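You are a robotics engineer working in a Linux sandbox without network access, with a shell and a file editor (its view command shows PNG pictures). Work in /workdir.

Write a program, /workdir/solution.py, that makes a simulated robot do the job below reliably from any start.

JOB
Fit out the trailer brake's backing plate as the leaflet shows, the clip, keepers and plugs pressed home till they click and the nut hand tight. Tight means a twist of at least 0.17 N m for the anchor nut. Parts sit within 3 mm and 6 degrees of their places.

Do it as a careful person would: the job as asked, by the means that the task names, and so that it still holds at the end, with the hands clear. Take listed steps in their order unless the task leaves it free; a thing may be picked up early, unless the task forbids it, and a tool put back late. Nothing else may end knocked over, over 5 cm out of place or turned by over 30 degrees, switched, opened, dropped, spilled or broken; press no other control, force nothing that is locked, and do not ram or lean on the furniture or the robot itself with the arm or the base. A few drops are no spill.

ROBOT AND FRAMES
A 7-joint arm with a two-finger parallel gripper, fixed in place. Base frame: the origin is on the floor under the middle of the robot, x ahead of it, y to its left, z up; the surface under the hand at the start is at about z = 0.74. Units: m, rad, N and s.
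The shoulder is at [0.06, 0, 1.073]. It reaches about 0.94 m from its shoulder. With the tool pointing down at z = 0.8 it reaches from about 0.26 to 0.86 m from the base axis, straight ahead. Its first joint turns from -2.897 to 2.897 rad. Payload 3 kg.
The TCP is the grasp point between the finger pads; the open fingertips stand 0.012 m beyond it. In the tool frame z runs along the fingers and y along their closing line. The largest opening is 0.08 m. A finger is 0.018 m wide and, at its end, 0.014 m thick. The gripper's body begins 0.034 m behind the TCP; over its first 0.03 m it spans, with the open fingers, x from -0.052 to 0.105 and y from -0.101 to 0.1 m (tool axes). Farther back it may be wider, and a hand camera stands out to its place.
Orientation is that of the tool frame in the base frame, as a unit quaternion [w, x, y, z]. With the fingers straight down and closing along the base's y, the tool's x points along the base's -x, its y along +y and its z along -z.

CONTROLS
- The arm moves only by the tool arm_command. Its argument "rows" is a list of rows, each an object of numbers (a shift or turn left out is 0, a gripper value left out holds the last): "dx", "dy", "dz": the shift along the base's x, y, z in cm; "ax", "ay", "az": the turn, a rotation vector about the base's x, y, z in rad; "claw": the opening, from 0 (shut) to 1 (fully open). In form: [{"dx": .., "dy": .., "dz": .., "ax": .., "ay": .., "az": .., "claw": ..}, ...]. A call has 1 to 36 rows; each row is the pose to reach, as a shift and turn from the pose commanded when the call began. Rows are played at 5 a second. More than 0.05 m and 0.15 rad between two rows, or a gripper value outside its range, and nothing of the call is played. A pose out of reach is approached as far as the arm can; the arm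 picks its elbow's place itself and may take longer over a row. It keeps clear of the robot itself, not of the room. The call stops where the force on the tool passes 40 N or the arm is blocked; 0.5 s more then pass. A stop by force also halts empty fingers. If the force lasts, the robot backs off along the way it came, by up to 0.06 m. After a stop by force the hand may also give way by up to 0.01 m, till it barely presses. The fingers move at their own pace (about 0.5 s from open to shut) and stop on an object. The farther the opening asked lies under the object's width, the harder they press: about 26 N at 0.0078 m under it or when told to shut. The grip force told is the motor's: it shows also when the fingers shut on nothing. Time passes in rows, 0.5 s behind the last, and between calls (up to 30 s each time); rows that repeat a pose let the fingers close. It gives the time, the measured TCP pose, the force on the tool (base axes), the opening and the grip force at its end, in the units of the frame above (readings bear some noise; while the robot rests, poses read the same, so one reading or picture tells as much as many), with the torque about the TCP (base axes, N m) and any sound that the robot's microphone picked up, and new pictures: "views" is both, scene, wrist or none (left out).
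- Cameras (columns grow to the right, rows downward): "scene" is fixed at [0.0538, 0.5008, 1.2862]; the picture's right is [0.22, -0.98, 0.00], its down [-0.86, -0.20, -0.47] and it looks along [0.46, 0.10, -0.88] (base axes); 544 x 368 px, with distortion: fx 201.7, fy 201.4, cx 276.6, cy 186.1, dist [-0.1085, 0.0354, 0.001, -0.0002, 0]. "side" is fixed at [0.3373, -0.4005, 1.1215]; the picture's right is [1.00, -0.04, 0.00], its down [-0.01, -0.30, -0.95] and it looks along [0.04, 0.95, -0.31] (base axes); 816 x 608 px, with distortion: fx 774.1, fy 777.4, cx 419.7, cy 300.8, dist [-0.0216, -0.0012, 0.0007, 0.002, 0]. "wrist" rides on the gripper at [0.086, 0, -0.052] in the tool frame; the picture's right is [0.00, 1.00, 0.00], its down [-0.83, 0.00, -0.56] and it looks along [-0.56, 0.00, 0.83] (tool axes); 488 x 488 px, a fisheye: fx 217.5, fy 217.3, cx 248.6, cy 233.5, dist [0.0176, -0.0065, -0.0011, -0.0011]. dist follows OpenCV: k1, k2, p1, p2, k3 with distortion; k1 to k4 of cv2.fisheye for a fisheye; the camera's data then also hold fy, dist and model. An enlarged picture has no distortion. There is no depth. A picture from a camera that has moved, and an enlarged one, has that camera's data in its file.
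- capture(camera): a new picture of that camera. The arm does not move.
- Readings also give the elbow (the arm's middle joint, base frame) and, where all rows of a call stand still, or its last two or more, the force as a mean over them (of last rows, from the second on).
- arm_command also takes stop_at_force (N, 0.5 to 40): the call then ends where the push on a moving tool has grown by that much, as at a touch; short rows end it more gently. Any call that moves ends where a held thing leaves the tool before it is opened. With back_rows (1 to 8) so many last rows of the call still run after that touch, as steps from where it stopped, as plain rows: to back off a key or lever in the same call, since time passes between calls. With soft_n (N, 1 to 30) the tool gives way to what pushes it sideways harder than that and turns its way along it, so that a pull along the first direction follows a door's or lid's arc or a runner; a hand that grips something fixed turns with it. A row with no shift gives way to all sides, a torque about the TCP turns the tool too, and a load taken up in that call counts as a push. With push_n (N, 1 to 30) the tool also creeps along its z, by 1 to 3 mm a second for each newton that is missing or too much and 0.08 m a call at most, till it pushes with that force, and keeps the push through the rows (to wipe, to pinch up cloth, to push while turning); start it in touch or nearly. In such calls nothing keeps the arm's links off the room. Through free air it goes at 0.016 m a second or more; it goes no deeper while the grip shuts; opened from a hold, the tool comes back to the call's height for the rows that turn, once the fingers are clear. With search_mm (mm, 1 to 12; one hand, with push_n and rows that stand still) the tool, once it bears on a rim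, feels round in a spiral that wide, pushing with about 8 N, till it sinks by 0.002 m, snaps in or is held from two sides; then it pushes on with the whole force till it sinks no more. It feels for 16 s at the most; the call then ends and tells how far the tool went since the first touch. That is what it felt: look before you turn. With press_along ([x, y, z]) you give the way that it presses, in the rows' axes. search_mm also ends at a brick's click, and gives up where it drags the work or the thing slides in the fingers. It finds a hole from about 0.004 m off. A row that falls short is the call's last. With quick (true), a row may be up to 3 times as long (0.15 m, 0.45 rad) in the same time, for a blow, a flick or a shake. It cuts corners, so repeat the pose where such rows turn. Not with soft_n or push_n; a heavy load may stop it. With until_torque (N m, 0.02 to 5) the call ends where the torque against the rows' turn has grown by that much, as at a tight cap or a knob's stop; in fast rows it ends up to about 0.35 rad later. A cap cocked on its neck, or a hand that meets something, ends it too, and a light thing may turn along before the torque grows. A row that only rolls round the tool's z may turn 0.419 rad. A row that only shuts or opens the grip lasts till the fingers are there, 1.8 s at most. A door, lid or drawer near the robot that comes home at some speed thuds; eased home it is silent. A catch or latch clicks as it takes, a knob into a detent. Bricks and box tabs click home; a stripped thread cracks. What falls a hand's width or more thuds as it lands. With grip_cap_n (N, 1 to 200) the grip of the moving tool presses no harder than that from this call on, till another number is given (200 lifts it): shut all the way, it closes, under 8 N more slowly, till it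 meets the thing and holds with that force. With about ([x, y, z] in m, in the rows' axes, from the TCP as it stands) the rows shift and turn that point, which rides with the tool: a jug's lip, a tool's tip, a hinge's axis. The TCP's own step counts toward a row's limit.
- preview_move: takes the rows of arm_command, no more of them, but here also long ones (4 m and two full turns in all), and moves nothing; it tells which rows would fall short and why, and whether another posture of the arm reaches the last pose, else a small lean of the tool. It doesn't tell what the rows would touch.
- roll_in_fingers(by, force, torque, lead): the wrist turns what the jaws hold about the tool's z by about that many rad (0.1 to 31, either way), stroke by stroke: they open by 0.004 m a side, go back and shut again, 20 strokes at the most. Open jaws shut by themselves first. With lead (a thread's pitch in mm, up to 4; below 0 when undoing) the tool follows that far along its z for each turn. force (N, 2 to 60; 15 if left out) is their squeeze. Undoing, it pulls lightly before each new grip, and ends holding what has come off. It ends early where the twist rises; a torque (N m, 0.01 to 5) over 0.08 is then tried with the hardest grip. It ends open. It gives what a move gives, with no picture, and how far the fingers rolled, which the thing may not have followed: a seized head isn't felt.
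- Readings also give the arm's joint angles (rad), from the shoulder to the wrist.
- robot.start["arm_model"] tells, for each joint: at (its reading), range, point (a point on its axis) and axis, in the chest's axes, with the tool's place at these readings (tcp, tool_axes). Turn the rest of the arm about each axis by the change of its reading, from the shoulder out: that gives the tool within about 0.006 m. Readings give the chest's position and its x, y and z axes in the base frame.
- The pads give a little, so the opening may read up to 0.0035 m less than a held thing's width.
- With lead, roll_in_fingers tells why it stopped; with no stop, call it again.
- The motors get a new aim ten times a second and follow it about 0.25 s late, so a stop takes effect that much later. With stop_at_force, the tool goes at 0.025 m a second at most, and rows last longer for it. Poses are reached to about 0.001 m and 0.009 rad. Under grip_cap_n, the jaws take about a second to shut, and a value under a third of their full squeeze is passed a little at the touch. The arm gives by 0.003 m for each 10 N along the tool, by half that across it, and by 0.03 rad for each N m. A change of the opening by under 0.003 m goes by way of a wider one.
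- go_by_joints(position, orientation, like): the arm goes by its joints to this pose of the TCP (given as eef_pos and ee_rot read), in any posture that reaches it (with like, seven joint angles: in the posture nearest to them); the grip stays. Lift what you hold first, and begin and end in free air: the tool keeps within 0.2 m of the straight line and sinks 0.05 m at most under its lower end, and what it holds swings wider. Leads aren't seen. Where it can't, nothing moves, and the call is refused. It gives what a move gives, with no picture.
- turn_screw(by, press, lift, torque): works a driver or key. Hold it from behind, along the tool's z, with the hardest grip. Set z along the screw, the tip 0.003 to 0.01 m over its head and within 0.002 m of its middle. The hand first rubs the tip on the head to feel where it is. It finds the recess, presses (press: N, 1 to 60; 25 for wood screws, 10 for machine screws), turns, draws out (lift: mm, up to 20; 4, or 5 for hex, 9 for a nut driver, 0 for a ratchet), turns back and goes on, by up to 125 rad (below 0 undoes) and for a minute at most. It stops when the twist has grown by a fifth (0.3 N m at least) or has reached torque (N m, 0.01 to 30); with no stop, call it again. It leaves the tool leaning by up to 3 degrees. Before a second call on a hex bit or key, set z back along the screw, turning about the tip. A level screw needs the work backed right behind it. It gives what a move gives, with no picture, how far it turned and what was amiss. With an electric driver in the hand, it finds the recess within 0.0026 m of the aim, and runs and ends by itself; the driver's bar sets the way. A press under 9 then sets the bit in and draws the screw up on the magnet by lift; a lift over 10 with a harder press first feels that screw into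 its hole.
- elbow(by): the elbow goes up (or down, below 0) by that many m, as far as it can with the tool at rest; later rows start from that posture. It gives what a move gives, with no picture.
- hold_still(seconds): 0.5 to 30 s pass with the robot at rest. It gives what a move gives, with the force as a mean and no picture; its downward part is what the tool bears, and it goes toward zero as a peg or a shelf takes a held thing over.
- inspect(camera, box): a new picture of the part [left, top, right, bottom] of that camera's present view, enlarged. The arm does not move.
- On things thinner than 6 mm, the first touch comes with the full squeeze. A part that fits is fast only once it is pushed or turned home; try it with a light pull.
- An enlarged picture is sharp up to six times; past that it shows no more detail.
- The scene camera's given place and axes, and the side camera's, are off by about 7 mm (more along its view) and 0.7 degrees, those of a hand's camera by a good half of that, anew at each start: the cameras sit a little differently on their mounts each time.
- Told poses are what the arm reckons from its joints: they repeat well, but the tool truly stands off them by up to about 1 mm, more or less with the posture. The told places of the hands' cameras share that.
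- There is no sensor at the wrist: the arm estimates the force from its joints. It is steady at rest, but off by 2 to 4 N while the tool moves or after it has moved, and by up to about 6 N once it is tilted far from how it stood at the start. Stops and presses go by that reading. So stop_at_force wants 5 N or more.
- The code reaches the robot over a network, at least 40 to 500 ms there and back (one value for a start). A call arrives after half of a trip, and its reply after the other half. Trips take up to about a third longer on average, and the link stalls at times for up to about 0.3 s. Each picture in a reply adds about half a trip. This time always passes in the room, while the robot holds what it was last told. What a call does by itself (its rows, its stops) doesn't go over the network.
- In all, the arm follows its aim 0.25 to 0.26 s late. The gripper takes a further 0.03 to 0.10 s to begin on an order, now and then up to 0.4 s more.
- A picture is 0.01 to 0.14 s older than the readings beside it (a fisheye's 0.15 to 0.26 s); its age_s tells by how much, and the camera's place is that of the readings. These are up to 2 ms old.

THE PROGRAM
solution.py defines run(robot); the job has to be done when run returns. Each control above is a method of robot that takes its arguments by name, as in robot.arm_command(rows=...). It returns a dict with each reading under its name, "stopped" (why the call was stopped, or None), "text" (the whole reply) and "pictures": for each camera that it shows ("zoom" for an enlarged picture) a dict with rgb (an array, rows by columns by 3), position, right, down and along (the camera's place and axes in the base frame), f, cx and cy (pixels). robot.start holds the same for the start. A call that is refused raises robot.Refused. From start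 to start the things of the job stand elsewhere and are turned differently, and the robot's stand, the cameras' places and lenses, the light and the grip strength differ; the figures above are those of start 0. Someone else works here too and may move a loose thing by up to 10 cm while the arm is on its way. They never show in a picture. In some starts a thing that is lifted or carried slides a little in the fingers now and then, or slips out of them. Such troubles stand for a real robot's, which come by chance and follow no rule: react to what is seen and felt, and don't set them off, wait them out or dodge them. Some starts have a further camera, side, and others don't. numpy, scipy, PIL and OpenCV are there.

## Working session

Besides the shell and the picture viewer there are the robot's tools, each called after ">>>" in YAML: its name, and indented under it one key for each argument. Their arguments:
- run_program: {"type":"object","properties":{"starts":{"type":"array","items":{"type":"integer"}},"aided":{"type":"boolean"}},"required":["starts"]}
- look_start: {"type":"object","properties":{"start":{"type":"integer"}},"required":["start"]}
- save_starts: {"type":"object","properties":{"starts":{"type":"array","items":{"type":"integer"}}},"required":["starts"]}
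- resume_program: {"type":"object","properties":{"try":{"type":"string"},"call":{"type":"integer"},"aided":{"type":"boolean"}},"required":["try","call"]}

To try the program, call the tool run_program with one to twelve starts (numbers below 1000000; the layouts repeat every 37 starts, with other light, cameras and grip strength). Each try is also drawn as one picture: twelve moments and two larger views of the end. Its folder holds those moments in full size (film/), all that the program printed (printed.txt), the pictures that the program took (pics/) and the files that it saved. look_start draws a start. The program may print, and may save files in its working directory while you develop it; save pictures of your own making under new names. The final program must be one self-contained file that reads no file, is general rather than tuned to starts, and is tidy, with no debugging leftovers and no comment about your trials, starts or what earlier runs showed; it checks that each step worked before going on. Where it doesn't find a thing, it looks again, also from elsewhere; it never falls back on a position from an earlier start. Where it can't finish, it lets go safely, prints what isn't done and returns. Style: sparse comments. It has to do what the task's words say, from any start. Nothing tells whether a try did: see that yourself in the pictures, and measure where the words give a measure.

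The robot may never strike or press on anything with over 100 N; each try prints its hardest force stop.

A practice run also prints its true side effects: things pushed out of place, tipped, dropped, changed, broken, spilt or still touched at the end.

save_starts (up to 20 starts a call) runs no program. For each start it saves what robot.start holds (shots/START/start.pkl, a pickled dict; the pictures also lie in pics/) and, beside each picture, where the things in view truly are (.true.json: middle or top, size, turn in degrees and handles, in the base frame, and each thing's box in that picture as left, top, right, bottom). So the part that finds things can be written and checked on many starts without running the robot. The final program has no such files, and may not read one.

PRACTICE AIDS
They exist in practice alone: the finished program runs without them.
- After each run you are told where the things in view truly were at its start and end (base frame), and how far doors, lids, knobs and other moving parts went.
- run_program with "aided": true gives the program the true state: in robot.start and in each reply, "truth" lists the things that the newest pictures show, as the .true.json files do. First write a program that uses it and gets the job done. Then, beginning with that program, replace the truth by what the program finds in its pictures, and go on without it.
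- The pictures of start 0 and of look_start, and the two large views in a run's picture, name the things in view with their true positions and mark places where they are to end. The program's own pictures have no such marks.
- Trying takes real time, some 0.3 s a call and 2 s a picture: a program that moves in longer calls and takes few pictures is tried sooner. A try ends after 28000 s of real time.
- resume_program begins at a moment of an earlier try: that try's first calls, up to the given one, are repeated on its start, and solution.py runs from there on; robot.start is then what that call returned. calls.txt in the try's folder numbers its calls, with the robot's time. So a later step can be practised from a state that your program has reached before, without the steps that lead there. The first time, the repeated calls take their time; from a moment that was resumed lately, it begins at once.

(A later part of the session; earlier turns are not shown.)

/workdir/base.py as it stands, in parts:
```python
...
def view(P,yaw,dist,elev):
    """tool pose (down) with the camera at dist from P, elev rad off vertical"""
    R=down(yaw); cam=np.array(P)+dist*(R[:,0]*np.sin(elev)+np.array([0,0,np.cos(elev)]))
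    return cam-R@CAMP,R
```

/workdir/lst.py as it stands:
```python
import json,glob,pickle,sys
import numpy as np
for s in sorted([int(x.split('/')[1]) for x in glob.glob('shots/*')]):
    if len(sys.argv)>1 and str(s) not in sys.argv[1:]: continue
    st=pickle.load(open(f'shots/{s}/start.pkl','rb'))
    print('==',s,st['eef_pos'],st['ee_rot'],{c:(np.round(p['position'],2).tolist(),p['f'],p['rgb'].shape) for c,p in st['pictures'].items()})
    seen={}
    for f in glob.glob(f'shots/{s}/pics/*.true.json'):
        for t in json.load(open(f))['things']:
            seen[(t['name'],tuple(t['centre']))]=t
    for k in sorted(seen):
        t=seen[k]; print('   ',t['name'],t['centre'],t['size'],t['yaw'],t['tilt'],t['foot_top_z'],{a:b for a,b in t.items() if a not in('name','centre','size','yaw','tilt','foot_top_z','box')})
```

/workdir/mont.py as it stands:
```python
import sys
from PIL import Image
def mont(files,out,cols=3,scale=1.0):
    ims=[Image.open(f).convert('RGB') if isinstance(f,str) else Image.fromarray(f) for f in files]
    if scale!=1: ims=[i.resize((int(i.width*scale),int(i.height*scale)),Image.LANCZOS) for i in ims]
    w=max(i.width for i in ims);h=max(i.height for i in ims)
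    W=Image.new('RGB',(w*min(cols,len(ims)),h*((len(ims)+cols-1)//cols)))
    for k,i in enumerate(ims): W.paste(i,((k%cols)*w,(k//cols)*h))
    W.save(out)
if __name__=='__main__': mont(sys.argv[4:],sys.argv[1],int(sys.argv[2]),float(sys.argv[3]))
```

View /workdir/tmp/m.png

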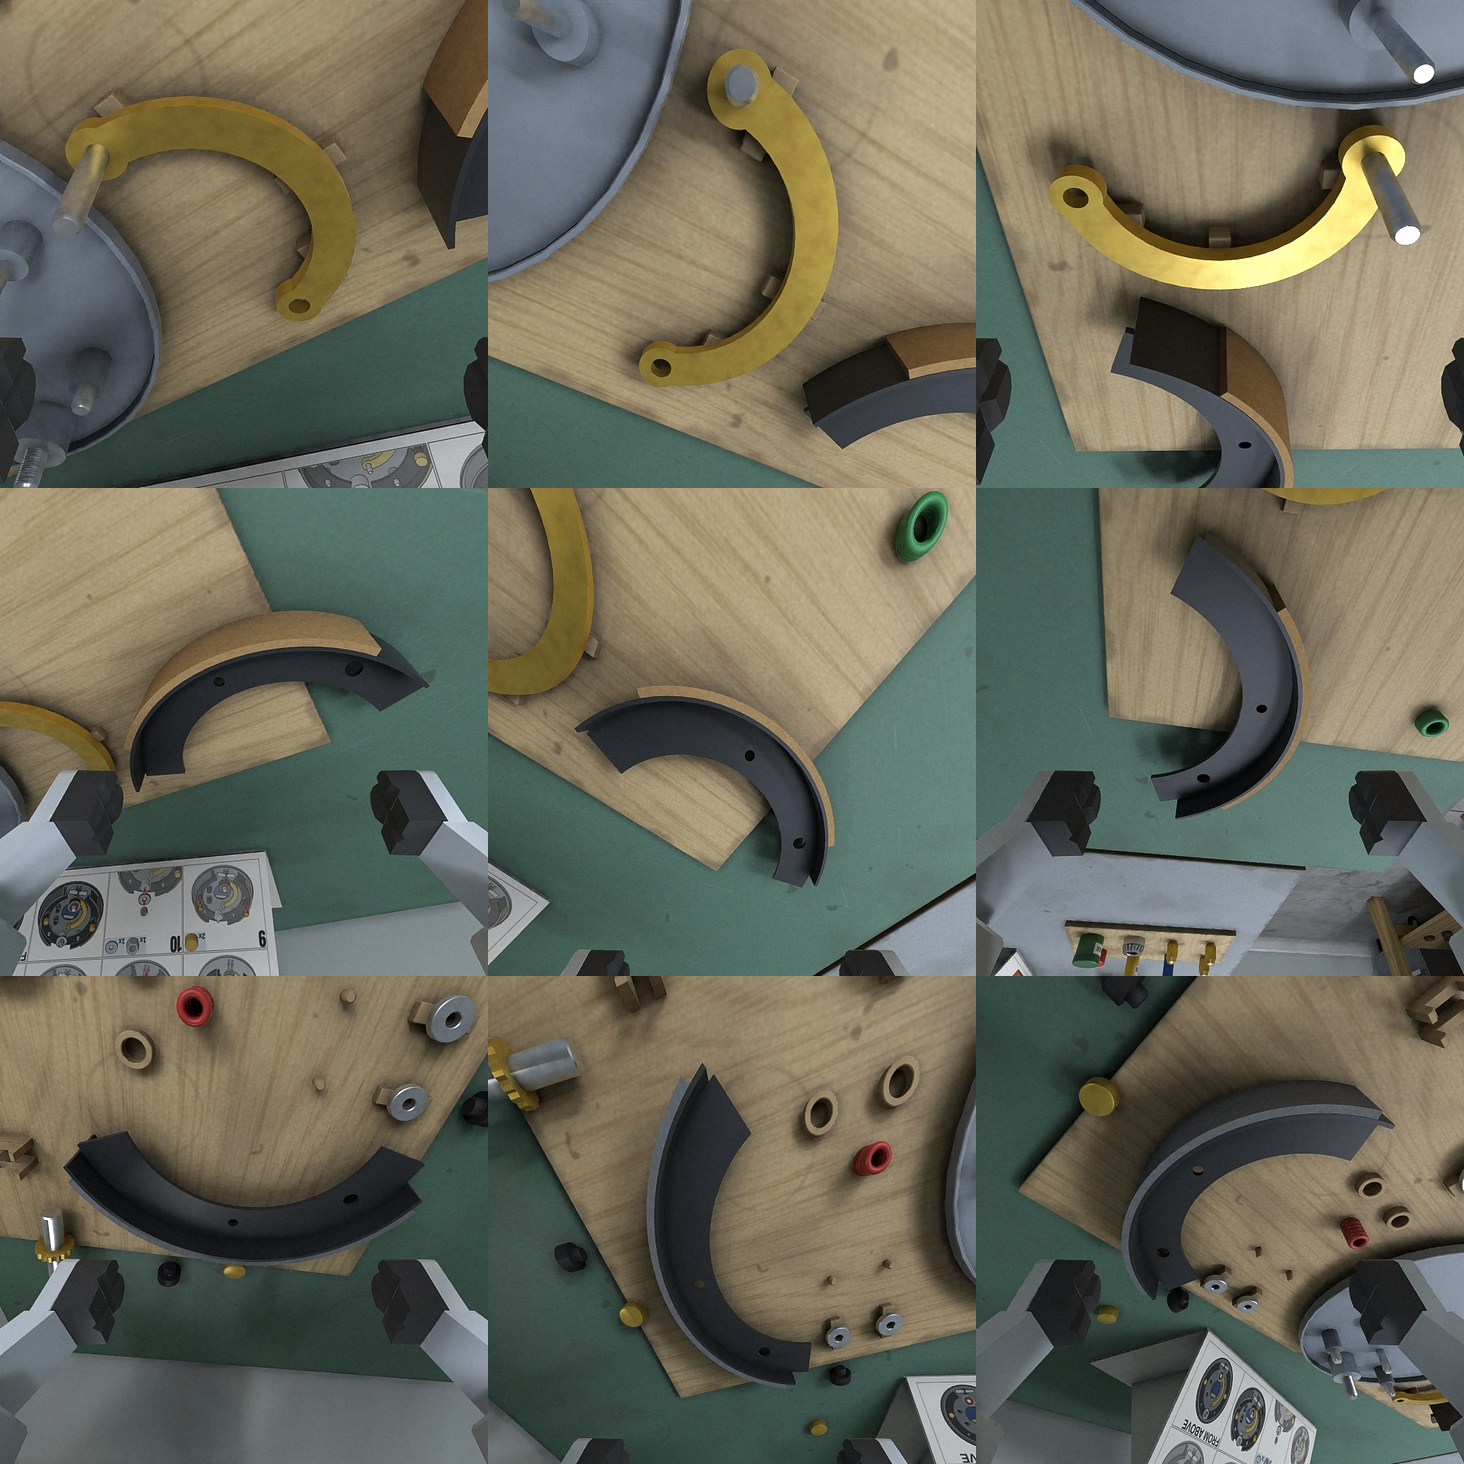

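View /workdir/tmp/m2.png

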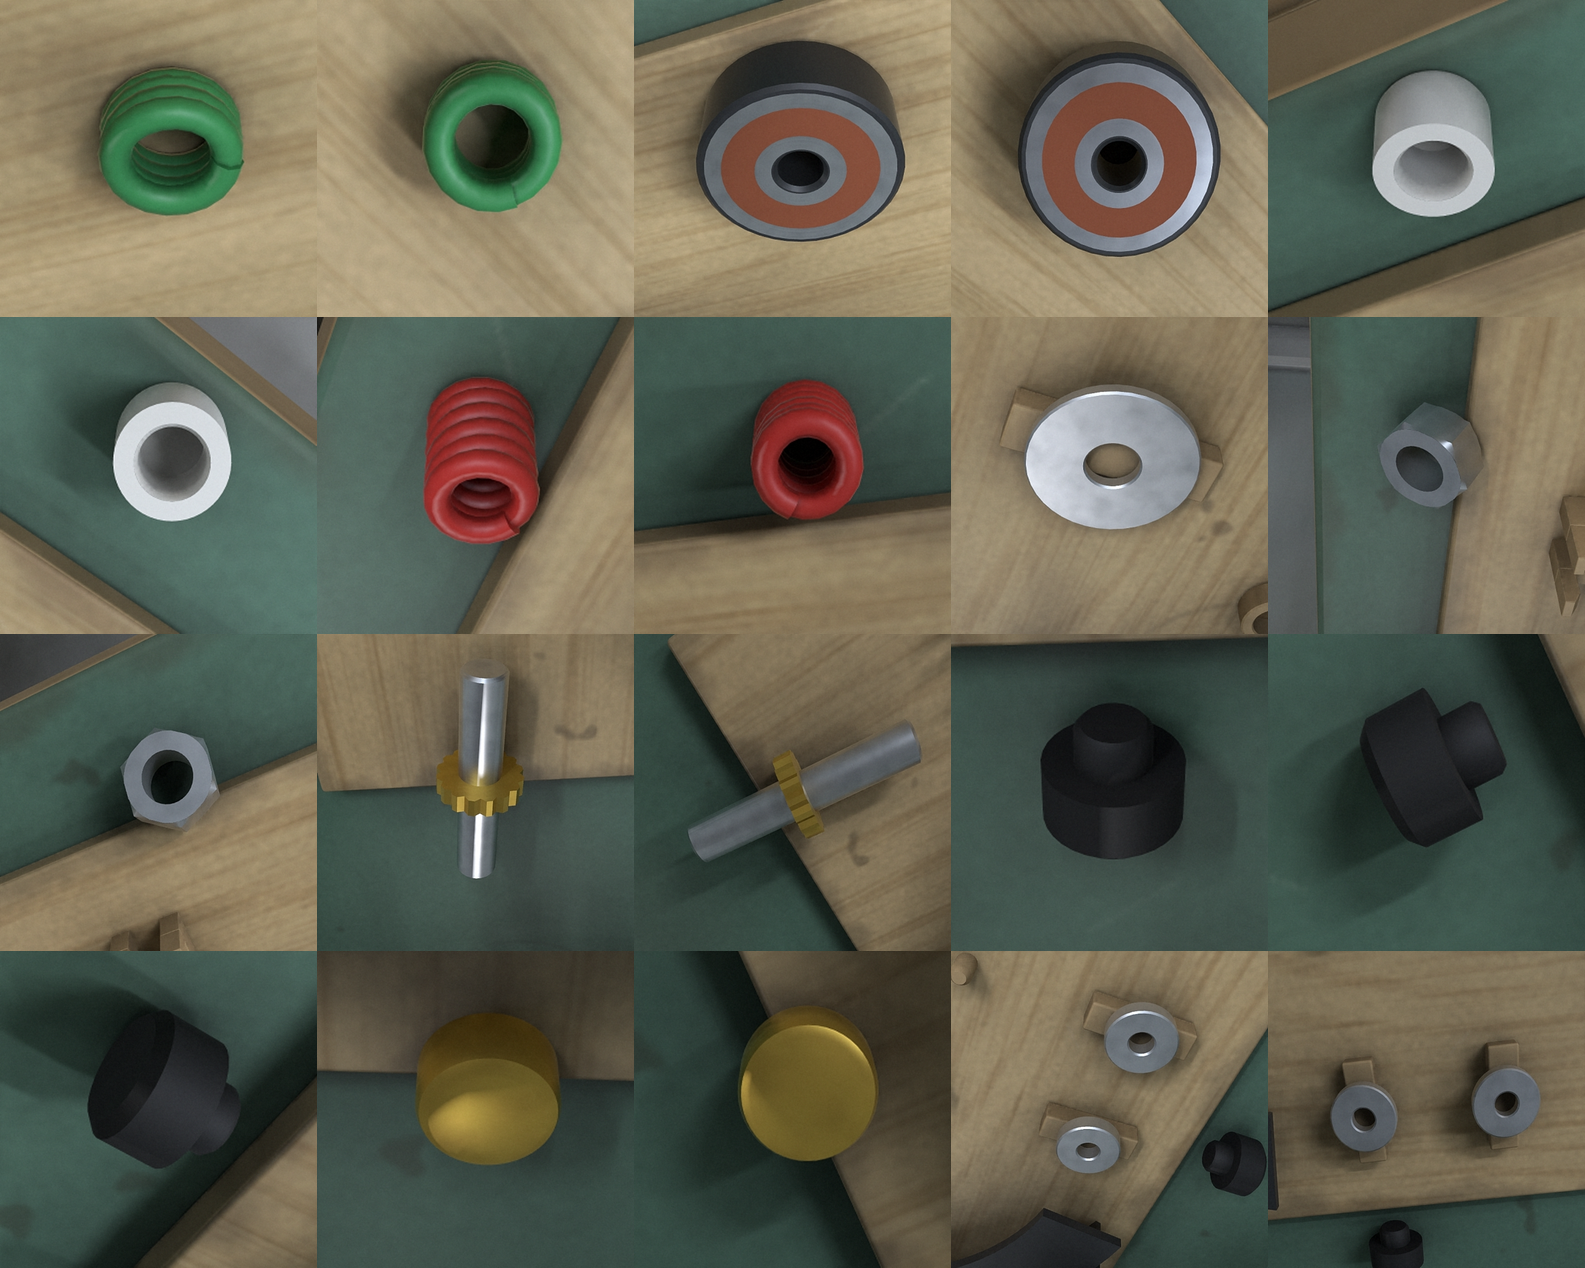

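```bash
cd /workdir; mkdir -p src
cat > src/a_geo.py <<'E'
"""Fits out the trailer brake's backing plate, guided by the wrist camera."""
import cv2
import numpy as np
from scipy import ndimage
from scipy.spatial.transform import Rotation

MM = 1e-3
X, Y, Z = np.eye(3)


# ---------------------------------------------------------------- poses

def rot(vec):
    return cv2.Rodrigues(np.asarray(vec, float))[0]


def rotvec(R):
    return Rotation.from_matrix(R).as_rotvec()


def pose(p=(0, 0, 0), R=None):
    T = np.eye(4)
    T[:3, 3] = p
    if R is not None:
        T[:3, :3] = R
    return T


def inv(T):
    return pose(-T[:3, :3].T @ T[:3, 3], T[:3, :3].T)


def apply(T, points):
    return np.asarray(points, float) @ T[:3, :3].T + T[:3, 3]


def shifted(T, by):
    return pose(T[:3, 3] + by, T[:3, :3])


def nudged(T, x):
    """T shifted by x[:3] and turned about its own origin by x[3:], in the outer axes."""
    return pose(T[:3, 3] + x[:3], rot(x[3:]) @ T[:3, :3])


def difference(T, T0):
    return np.r_[T[:3, 3] - T0[:3, 3], rotvec(T[:3, :3] @ T0[:3, :3].T)]


def norm(v):
    return np.linalg.norm(v, axis=-1)


def unit(v):
    return v / np.maximum(norm(v), 1e-12)[..., None]


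def heading(angle):
    return np.array([np.cos(angle), np.sin(angle), 0.0])


def bearing(v):
    return np.arctan2(v[1], v[0])


def wrap(angle):
    return (angle + np.pi) % (2 * np.pi) - np.pi


def angle_between(a, b):
    return np.arctan2(norm(np.cross(a, b)), np.dot(a, b))


def swing(a, b):
    """The shortest rotation that takes direction a to direction b."""
    axis = np.cross(a, b)
    if norm(axis) < 1e-9:
        axis = np.cross(a, X if abs(a[0]) < 0.9 else Y)
    return rot(unit(axis) * angle_between(a, b))


# ---------------------------------------------------------------- shapes

class Shape:
    """A mesh of quads with the edges that can show in a picture."""

    def __init__(self, pieces):
        verts, quads, edges, sides, lines = [], [], [], [], []
        nv = nq = 0
        for v, q, drawn in pieces:
            keep = norm(np.cross(v[q[:, 2]] - v[q[:, 0]], v[q[:, 3]] - v[q[:, 1]])) > 1e-14
            q = q[keep]
            owners = {}
            for i, quad in enumerate(q.tolist()):
                for a, b in zip(quad, quad[1:] + quad[:1]):
                    owners.setdefault((min(a, b), max(a, b)), []).append(i)
            for (a, b), faces in owners.items():
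                edges.append((a + nv, b + nv))
                sides.append((faces[0] + nq, faces[-1] + nq))
                lines.append(drawn(a, b))
            verts.append(v)
            quads.append(q + nv)
            nv, nq = nv + len(v), nq + len(q)
        self.verts, self.quads = np.vstack(verts), np.vstack(quads)
        self.edges, self.sides, self.lines = np.array(edges), np.array(sides), np.array(lines)
        corner = self.verts[self.quads]
        self.normals = unit(np.cross(corner[:, 2] - corner[:, 0], corner[:, 3] - corner[:, 1]))
        self.offsets = (self.normals * corner[:, 0]).sum(1)

    def facing(self, eye):
        return self.normals @ eye > self.offsets

    def cloud(self, gap):
        """Points spread over the surface, at most gap apart."""
        points = []
        for a, b, c, d in self.verts[self.quads]:
            s = np.linspace(0, 1, int(max(norm(b - a), norm(c - d)) / gap) + 2)[:, None, None]
            t = np.linspace(0, 1, int(max(norm(d - a), norm(c - b)) / gap) + 2)[None, :, None]
            points.append(((a + s * (b - a)) * (1 - t) + (d + s * (c - d)) * t).reshape(-1, 3))
        points = np.vstack(points)
        return points[np.unique(np.round(points / (0.7 * gap)), axis=0, return_index=True)[1]]


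def lathe(profile, at=(0, 0), n=32, arc=None, smooth=False):
    """A counter-clockwise (radius, height) outline in mm, turned about z; arc is in degrees."""
    profile = np.array(profile, float)
    m = len(profile)
    angles = np.radians(np.linspace(*(arc or (0, 360)), n + 1))[:n + bool(arc)]
    v = np.array([[at[0] + r * np.cos(a), at[1] + r * np.sin(a), z] for a in angles for r, z in profile])
    k = len(angles)
    q = [(i * m + j, (i + 1) % k * m + j, (i + 1) % k * m + (j + 1) % m, i * m + (j + 1) % m)
         for i in range(n) for j in range(m)]
    if arc:
        q += [(0, 1, 2, 3), (n * m + 3, n * m + 2, n * m + 1, n * m)]

    def drawn(a, b):
        if a // m != b // m:
            return not smooth
        return a // m in (0, n) if arc else n <= 6 and profile[a % m, 1] != profile[b % m, 1]
    return v * MM, np.array(q), drawn


def ring(inner, outer, low, high, **how):
    return lathe([(inner, low), (outer, low), (outer, high), (inner, high)], **how)


def rod(radius, low, high, chamfer=0.0, **how):
    top = [(radius, high - chamfer), (radius - chamfer, high)] if chamfer else [(radius, high)]
    return lathe([(0, low), (radius, low)] + top + [(0, high)], **how)


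def block(xs, ys, zs):
    v = np.array([(x, y, z) for x in sorted(xs) for y in sorted(ys) for z in sorted(zs)], float)
    q = [(0, 1, 3, 2), (4, 6, 7, 5), (0, 4, 5, 1), (2, 3, 7, 6), (0, 2, 6, 4), (1, 5, 7, 3)]
    return v * MM, np.array(q), lambda a, b: True


def moved(T, pieces):
    return [(apply(T, v), q, drawn) for v, q, drawn in pieces]


# ---------------------------------------------------------------- pictures and fitting

class View:
    """A wrist picture with the camera's told pose."""

    def __init__(self, picture):
        self.rgb = np.asarray(picture["rgb"])
        axes = np.array([picture["right"], picture["down"], picture["along"]], float).T
        self.told = pose(picture["position"], Rotation.from_matrix(axes).as_matrix())
        self.focal = np.array([picture["f"], picture.get("fy", picture["f"])])
        self.centre = np.array([picture["cx"], picture["cy"]], float)
        self.dist = np.array(picture["dist"][:4]) if picture.get("model") == "fisheye" else None
        self.size = np.array(self.rgb.shape[1::-1])
        self.cam = self.told
        self.blockers = []
        self.blurred = {}

    def pixels(self, c):
        """Pixel places of points given in the camera's frame."""
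        if self.dist is None:
            return c[..., :2] / np.maximum(c[..., 2:], 1e-4) * self.focal + self.centre
        r = norm(c[..., :2])
        a = np.arctan2(r, c[..., 2])
        bent = a * (1 + a ** 2 * np.polyval(self.dist[::-1], np.minimum(a, 1.3) ** 2))
        return c[..., :2] * (bent / np.maximum(r, 1e-9))[..., None] * self.focal + self.centre

    def project(self, points):
        return self.pixels(apply(inv(self.cam), points))

    def rays(self, px):
        m = (np.asarray(px, float) - self.centre) / self.focal
        if self.dist is not None:
            bent = np.maximum(norm(m), 1e-9)
            a = bent
            for _ in range(5):
                a = bent / (1 + a ** 2 * np.polyval(self.dist[::-1], np.minimum(a, 1.3) ** 2))
            m = m * (np.tan(np.minimum(a, 1.4)) / bent)[..., None]
        return unit(np.concatenate([m, np.ones_like(m[..., :1])], -1)) @ self.cam[:3, :3].T

    def on_level(self, px, z):
        d = self.rays(px)
        return self.cam[:3, 3] + d * ((z - self.cam[2, 3]) / np.minimum(d[..., 2:], -1e-3))

    def inside(self, px, margin=3):
        return ((px > margin) & (px < self.size - 1 - margin)).all(-1)

    def tones(self, blur):
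        if blur not in self.blurred:
            self.blurred[blur] = np.log(cv2.GaussianBlur(self.rgb.astype(np.float32), (0, 0), blur) + 14)
        return self.blurred[blur]


def sample(image, px):
    px = px.astype(np.float32)
    return cv2.remap(image, px[..., 0], px[..., 1], cv2.INTER_LINEAR, borderMode=cv2.BORDER_REPLICATE)


def hidden(points, shape, T, slack=0.5 * MM):
    """Which points the shape at T hides from an eye at the origin."""
    front = shape.facing(inv(T)[:3, 3])
    corners = apply(T, shape.verts)[shape.quads[front]]
    ahead = corners[..., 2].max(1) > 2 * MM
    corners, normals = corners[ahead], shape.normals[front][ahead] @ T[:3, :3].T
    flat = corners[..., :2] / np.maximum(corners[..., 2:], 1 * MM)
    p = points[:, :2] / np.maximum(points[:, 2:], 1 * MM)
    low, high = flat.min(1), flat.max(1)
    i, j = np.nonzero((p[:, :1] > low[:, 0]) & (p[:, :1] < high[:, 0])
                      & (p[:, 1:] > low[:, 1]) & (p[:, 1:] < high[:, 1]))
    spoke = flat[j] - p[i, None]
    onward = np.roll(spoke, -1, 1)
    within = (spoke[..., 0] * onward[..., 1] - spoke[..., 1] * onward[..., 0] <= 1e-14).all(1)
    behind = ((corners[j, 0] - points[i]) * normals[j]).sum(1) > 0.2 * slack
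    result = np.zeros(len(points), bool)
    result[i[within & behind]] = True
    return result


def outline(view, shape, T, spacing):
    """Visible points on the shape's edges, in its own frame: edge numbers and fractions."""
    C = inv(view.cam) @ T
    front = shape.facing(inv(C)[:3, 3])[shape.sides]
    index = np.nonzero((front[:, 0] != front[:, 1]) | (shape.lines & front[:, 0]))[0]
    ends = apply(C, shape.verts)[shape.edges[index]]
    px = view.pixels(ends)
    length = np.minimum(norm(px[:, 1] - px[:, 0]), 1500) * (ends[..., 2].min(1) > 5 * MM)
    total = np.cumsum(length)
    marks = np.arange(spacing / 2, total[-1], spacing)
    k = np.searchsorted(total, marks)
    t = 1 - (total[k] - marks) / length[k]
    points = ends[k, 0] + t[:, None] * (ends[k, 1] - ends[k, 0])
    keep = np.nonzero(view.inside(view.pixels(points)))[0]
    for other, place in [(shape, T)] + view.blockers:
        keep = keep[~hidden(points[keep], other, inv(view.cam) @ place)]
    return index[k[keep]], t[keep]


def edge_points(shape, index, t):
    a, b = shape.verts[shape.edges[index, 0]], shape.verts[shape.edges[index, 1]]
    return a + t[:, None] * (b - a), unit(b - a)


def edge_pixels(view, T, points, tangents):
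    px = view.project(apply(T, points))
    along = unit(view.project(apply(T, points + 0.1 * MM * tangents)) - px)
    return px, along[:, ::-1] * [-1, 1]


def contrast(view, px, normal, steps, blur):
    """The strength of the picture's edges across each normal, at the given offsets."""
    image = view.tones(blur)
    spots = px[:, None] + normal[:, None] * steps[None, :, None]
    across, along = normal[:, None] * blur, normal[:, None, ::-1] * [-1, 1] * blur
    rise = sum(sample(image, spots + across + s * along) - sample(image, spots - across + s * along)
               for s in (-1.5, 0, 1.5)) / 3
    drift = sample(image, spots + along) - sample(image, spots - along)
    grey = rise.mean(-1, keepdims=True)
    strength = np.sqrt(grey[..., 0] ** 2 + 3 * ((rise - grey) ** 2).sum(-1))
    return np.maximum(strength - 0.7 * np.abs(drift.mean(-1)), 0)


def match_edges(view, px, normal, reach):
    """For each point, the offset to the likeliest edge within reach, and its weight."""
    blur = 0.8 if reach <= 5 else 1.3 if reach <= 12 else 2.2
    steps = np.arange(-reach, reach + 0.01, blur * 0.625)
    s = contrast(view, px, normal, steps, blur)
    mid = s[:, 1:-1]
    worth = mid / (mid + 0.08) * ((mid >= s[:, :-2]) & (mid >= s[:, 2:]))
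    k = (worth * np.exp(-0.8 * (steps[1:-1] / reach) ** 2)).argmax(1)
    rows = np.arange(len(px))
    left, top, right = s[rows, k], s[rows, k + 1], s[rows, k + 2]
    between = np.clip(0.5 * (right - left) / np.maximum(2 * top - left - right, 1e-6), -0.5, 0.5)
    return steps[k + 1] + between * (steps[1] - steps[0]), worth[rows, k] ** 2
E
cat > dev.py <<'E'
import sys,glob,pickle,json,types,os
import numpy as np, cv2
from mont import mont
def source():
    return ''.join(open(f).read() for f in sorted(glob.glob('/workdir/src/*.py')))
def load():
    m=types.ModuleType('sol'); sys.modules['sol']=m
    for f in sorted(glob.glob('/workdir/src/*.py')): exec(compile(open(f).read(),f,'exec'),m.__dict__)
    return m
S=load()
def overlay(view,items,scale=1,spacing=4):
    im=cv2.resize(view.rgb,None,fx=scale,fy=scale,interpolation=cv2.INTER_CUBIC).copy()
    cols=[(255,0,255),(0,255,255),(255,255,0),(0,255,0)]
    for n,(shape,T) in enumerate(items):
        i,t=S.outline(view,shape,T,spacing)
        if len(i)==0: continue
        p,_=S.edge_points(shape,i,t)
        for u in view.project(S.apply(T,p)):
            x,y=np.round((u+.5)*scale-.5).astype(int)
            im[max(y,0):y+1,max(x,0):x+1]=cols[n%4]
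    return im
def ortho(view,T,half,res,z=0):
    n=int(2*half/res); g=(np.arange(n)-n/2)*res
    P=np.stack(np.broadcast_arrays(g[None,:],-g[:,None],z),-1)
    return S.sample(view.rgb,view.project(S.apply(T,P)))
def grid(im,half,res,step):
    im=im.copy(); n=im.shape[0]
    for v in np.arange(-int(half/step)*step,half,step):
        k=int(round(n/2+v/res))
        if 0<=k<n:
            im[::4,k]=(255,255,0); im[k,::4]=(255,255,0)
            cv2.putText(im,'%d'%round(v*1000),(k+1,10),0,0.33,(255,255,255)); cv2.putText(im,'%d'%round(-v*1000),(0,k-2),0,0.33,(255,255,255))
    return im
def tri(views,pxs):
    A=np.zeros((3,3));b=np.zeros(3)
    for v,p in zip(views,pxs):
        d=v.rays(np.array(p,float)); M=np.eye(3)-np.outer(d,d); A+=M; b+=M@v.cam[:3,3]
    return np.linalg.solve(A,b)
E
python3 - <<'E'
from dev import *
L=pickle.load(open('data0.pkl','rb')); V=[S.View(p) for p in L]
px=[]
for i in range(0,25,5):
    im=V[i].rgb.astype(int); m=((im[...,2]>im[...,0]*2)&(im[...,2]>80)).astype(np.uint8)
    n,l,st,c=cv2.connectedComponentsWithStats(m); k=1+st[1:,4].argmax()
    pts=cv2.convexHull(np.argwhere(l==k)[:,::-1].astype(np.int32)); e=cv2.fitEllipse(pts); px.append(e[0])
c=tri(V[0:25:5],px); print(c,[np.round(V[i].on_level(np.array(p),c[2])-c,4) for i,p in zip(range(0,25,5),px)])
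T=S.pose(c,S.rot([0,0,-np.pi/4]))
mont([grid(ortho(V[i],T,.14,.0004),.14,.0004,.02) for i in (10,20)],'tmp/m.png',2)
E
```

```text
Traceback (most recent call last):
  File "<stdin>", line 6, in <module>
ValueError: attempt to get argmax of an empty sequence
```

View /workdir/tmp/m.png

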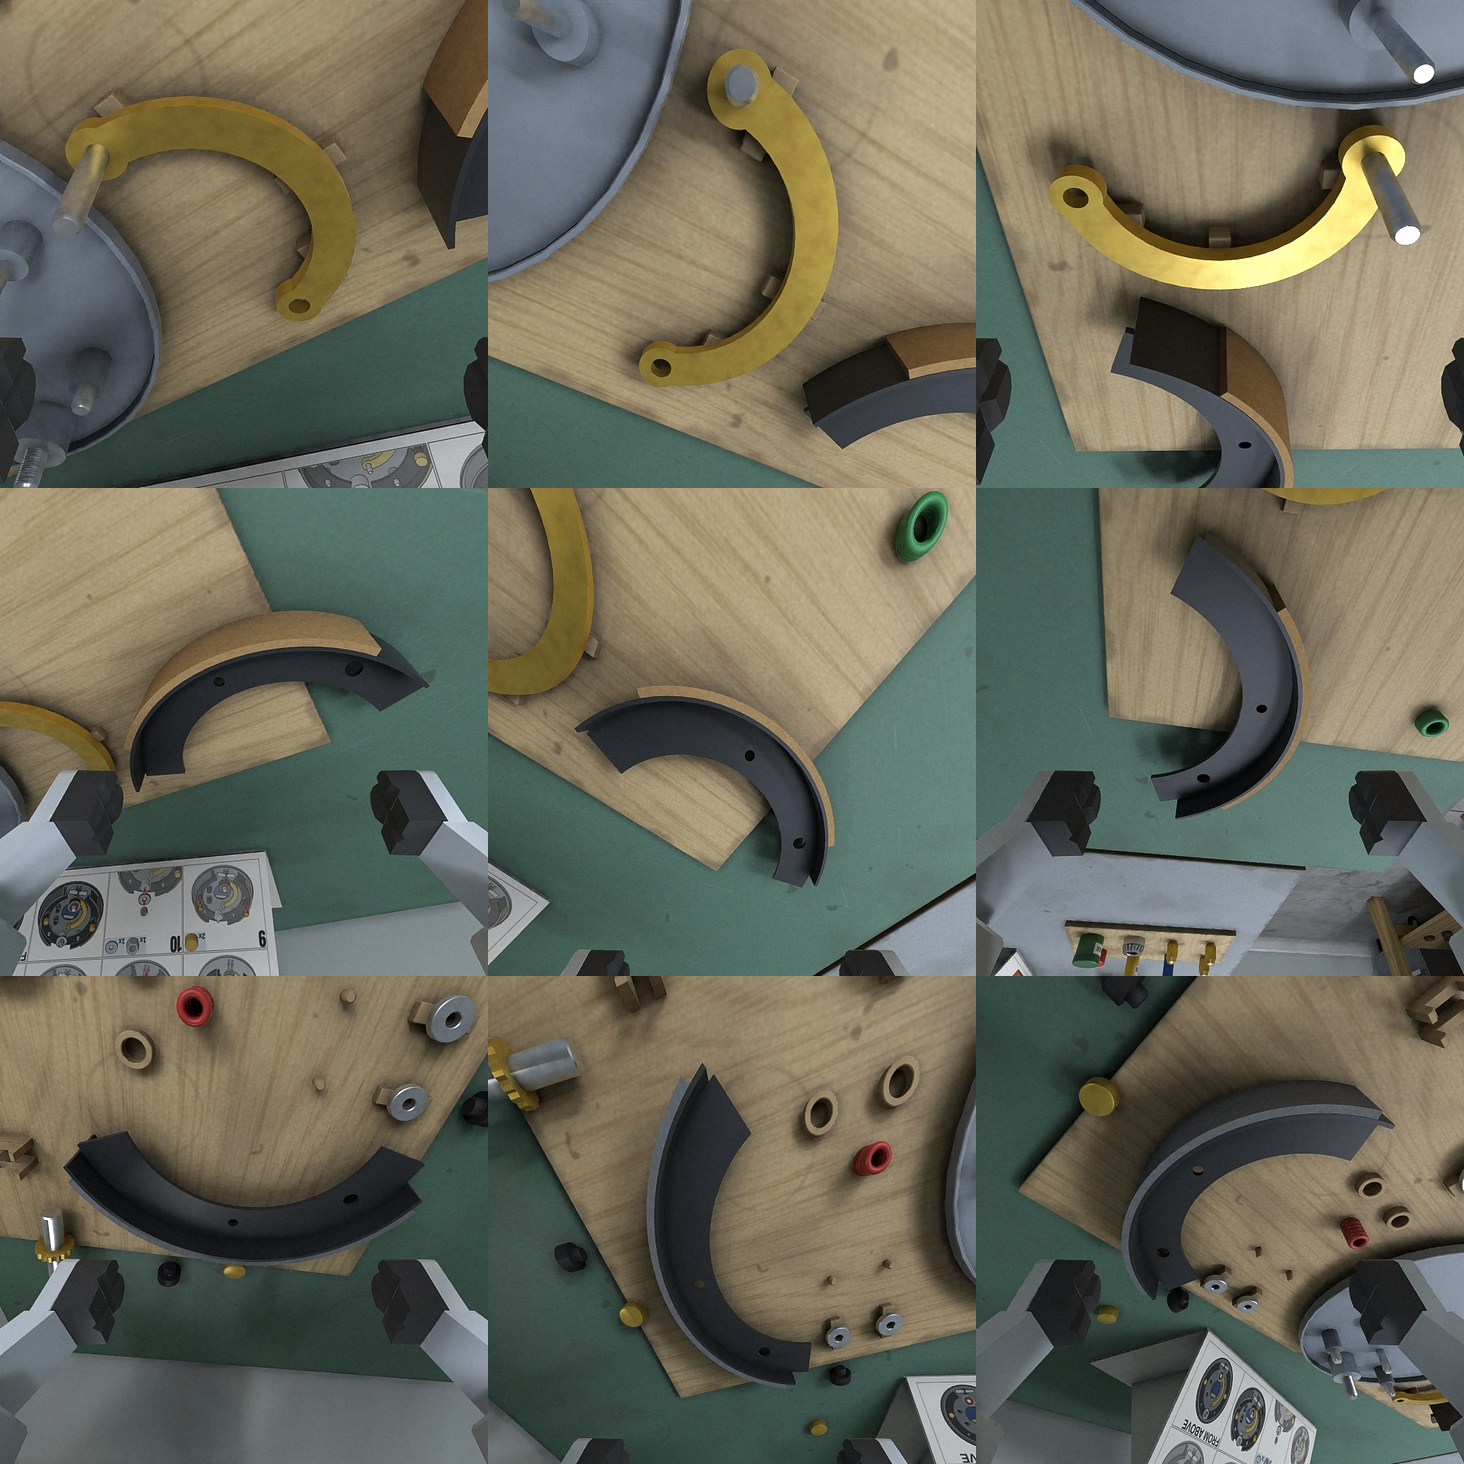

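```bash
cd /workdir; rm tmp/m.png; python3 - <<'E'
from dev import *
L=pickle.load(open('data0.pkl','rb')); V=[S.View(p) for p in L]
px=[]
for i in range(0,25,5):
    im=V[i].rgb.astype(int); m=((im[...,2]>im[...,0]*1.6)&(im[...,2]>80)).astype(np.uint8)
    n,l,st,c=cv2.connectedComponentsWithStats(m); k=1+st[1:,4].argmax()
    pts=cv2.convexHull(np.argwhere(l==k)[:,::-1].astype(np.int32)); e=cv2.fitEllipse(pts); px.append(e[0]); print(e,np.median(im[l==k],axis=0))
c=tri(V[0:25:5],px); print(c,[np.round(V[i].on_level(np.array(p),c[2])-c,4) for i,p in zip(range(0,25,5),px)])
T=S.pose(c,S.rot([0,0,-np.pi/4]))
mont([grid(ortho(V[i],T,.14,.0004),.14,.0004,.02) for i in (10,20)],'tmp/m.png',2)
E
```

```text
((190.99227905273438, 235.91690063476562), (86.36412811279297, 98.80858612060547), 105.08729553222656) [ 49.  77. 128.]
((201.82154846191406, 202.32528686523438), (97.55138397216797, 107.9732437133789), 107.33712005615234) [ 52.  81. 134.]
((253.56158447265625, 184.16519165039062), (107.2668685913086, 107.96107482910156), 67.23641204833984) [ 50.  76. 124.]
((290.5457458496094, 206.43521118164062), (94.16838836669922, 107.63252258300781), 58.80520248413086) [ 61.  85. 131.]
((297.3526306152344, 245.71336364746094), (80.11404418945312, 96.67313385009766), 71.74179077148438) [ 85. 106. 151.]
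[0.3174145  0.4825036  0.74466213] [array([0.0015, 0.0006, 0.    ]), array([0.0004, 0.0008, 0.    ]), array([-0.0003, -0.0001,  0.    ]), array([-0.0009, -0.0005,  0.    ]), array([-0.0008, -0.0007,  0.    ])]
```

View /workdir/tmp/m.png

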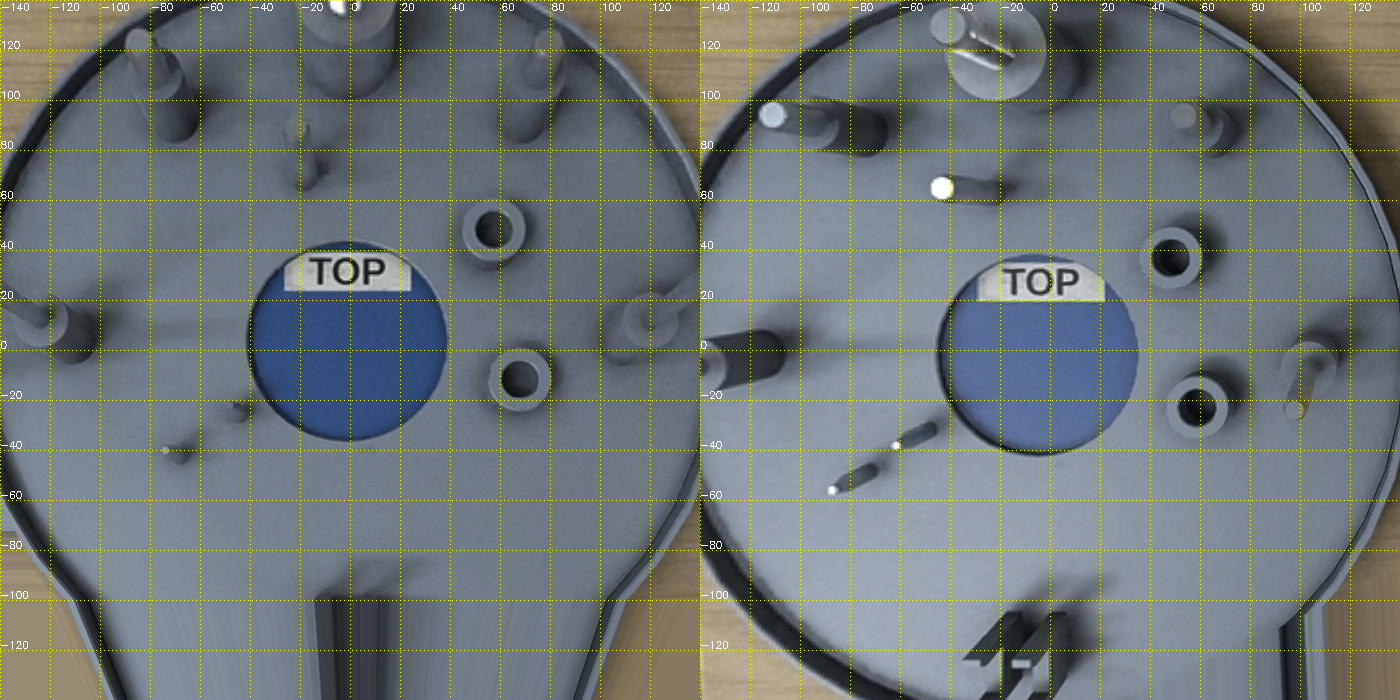

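```bash
cd /workdir; cat > ba.py <<'E'
from dev import *
from scipy.optimize import least_squares
def calib_sift(V,verbose=True):
    sift=cv2.SIFT_create(1500,contrastThreshold=0.015); F=[sift.detectAndCompute(cv2.cvtColor(v.rgb,cv2.COLOR_RGB2GRAY),None) for v in V]
    bf=cv2.BFMatcher(); M=[]
    aim=[v.on_level(np.array([244.,244]),0.76) for v in V]
    for i in range(len(V)):
        for j in range(i):
            if np.linalg.norm(V[i].told[:3,3]-V[j].told[:3,3])<0.03 or np.linalg.norm(aim[i]-aim[j])>0.2 or F[i][1] is None or F[j][1] is None or len(F[j][0])<3: continue
            m=[a for a,b in bf.knnMatch(F[i][1],F[j][1],k=2) if a.distance<0.7*b.distance]
            if len(m)<6: continue
            a=np.array([F[i][0][x.queryIdx].pt for x in m]); b=np.array([F[j][0][x.trainIdx].pt for x in m])
            k=np.linalg.norm(V[i].on_level(a,0.755)-V[j].on_level(b,0.755),axis=1)<0.04
            if k.sum()>5: M.append((i,j,a[k][:60],b[k][:60]))
    def setx(x):
        for v in V: v.cam=v.told@S.nudged(np.eye(4),x)
    def res(x):
        setx(x); r=[]
        for i,j,a,b in M:
            n=S.unit(np.cross(V[i].rays(a),V[j].rays(b))); r.append(n@(V[i].cam[:3,3]-V[j].cam[:3,3])/0.0003)
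        return np.r_[np.concatenate(r),x[:3]/0.004,x[3:]/0.007]
    x=np.zeros(6)
    for fs in (5,1.5,.7): x=least_squares(res,x,loss='cauchy',f_scale=fs,x_scale=1e-3).x
    r=res(x)
    if verbose: print(len(M),len(r),np.round(x*1e3,2),np.median(abs(r))*0.3)
    return x,M
if __name__=='__main__':
    L=pickle.load(open('data0.pkl','rb')); V=[S.View(p) for p in L]
    x,M=calib_sift(V); np.save('x0.npy',x)
    zs=[]
    for i,j,a,b in M:
        for p,q in zip(a,b): zs.append(tri([V[i],V[j]],[p,q])[2])
    h,e=np.histogram(zs,np.arange(0.73,0.79,0.001)); print(list(zip(np.round(e,3).tolist(),h.tolist())))
E
time python3 ba.py
```

```text
202 3731 [-1.99 -0.31 13.12 -0.98  4.37 -2.03] 0.2136295599600351
[(0.73, 3), (0.731, 2), (0.732, 3), (0.733, 8), (0.734, 3), (0.735, 5), (0.736, 12), (0.737, 5), (0.738, 14), (0.739, 15), (0.74, 12), (0.741, 38), (0.742, 120), (0.743, 759), (0.744, 1022), (0.745, 167), (0.746, 28), (0.747, 28), (0.748, 19), (0.749, 21), (0.75, 20), (0.751, 45), (0.752, 193), (0.753, 417), (0.754, 57), (0.755, 57), (0.756, 76), (0.757, 46), (0.758, 42), (0.759, 28), (0.76, 29), (0.761, 21), (0.762, 25), (0.763, 26), (0.764, 20), (0.765, 11), (0.766, 20), (0.767, 8), (0.768, 13), (0.769, 13), (0.77, 15), (0.771, 11), (0.772, 8), (0.773, 12), (0.774, 7), (0.775, 14), (0.776, 9), (0.777, 12), (0.778, 12), (0.779, 13), (0.78, 7), (0.781, 5), (0.782, 1), (0.783, 6), (0.784, 3), (0.785, 4), (0.786, 9), (0.787, 4), (0.788, 2), (0.789, 3)]
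real	0m5.815s
user	0m8.642s
sys	0m0.485s
```

```bash
cd /workdir; rm -f tmp/m.png; python3 - <<'E'
from ba import *
L=pickle.load(open('data0.pkl','rb')); V=[S.View(p) for p in L]
x=np.load('x0.npy'); x[:3]+=0.0053*np.array([0,0.5626,-0.8267]); np.save('x0b.npy',x)
for v in V: v.cam=v.told@S.nudged(np.eye(4),x)
px=[(190.99,235.9),(201.8,202.3),(253.56,184.17),(290.5,206.4),(297.35,245.7)]
c=tri(V[0:25:5],px); print(c)
T=S.pose([c[0],c[1],0.7615],S.rot([0,0,-np.pi/4]))
mont([grid(ortho(V[i],T,.14,.0004),.14,.0004,.02) for i in (5,20)],'tmp/m.png',2)
E
```

```text
[0.31995754 0.4836389  0.75260512]
```

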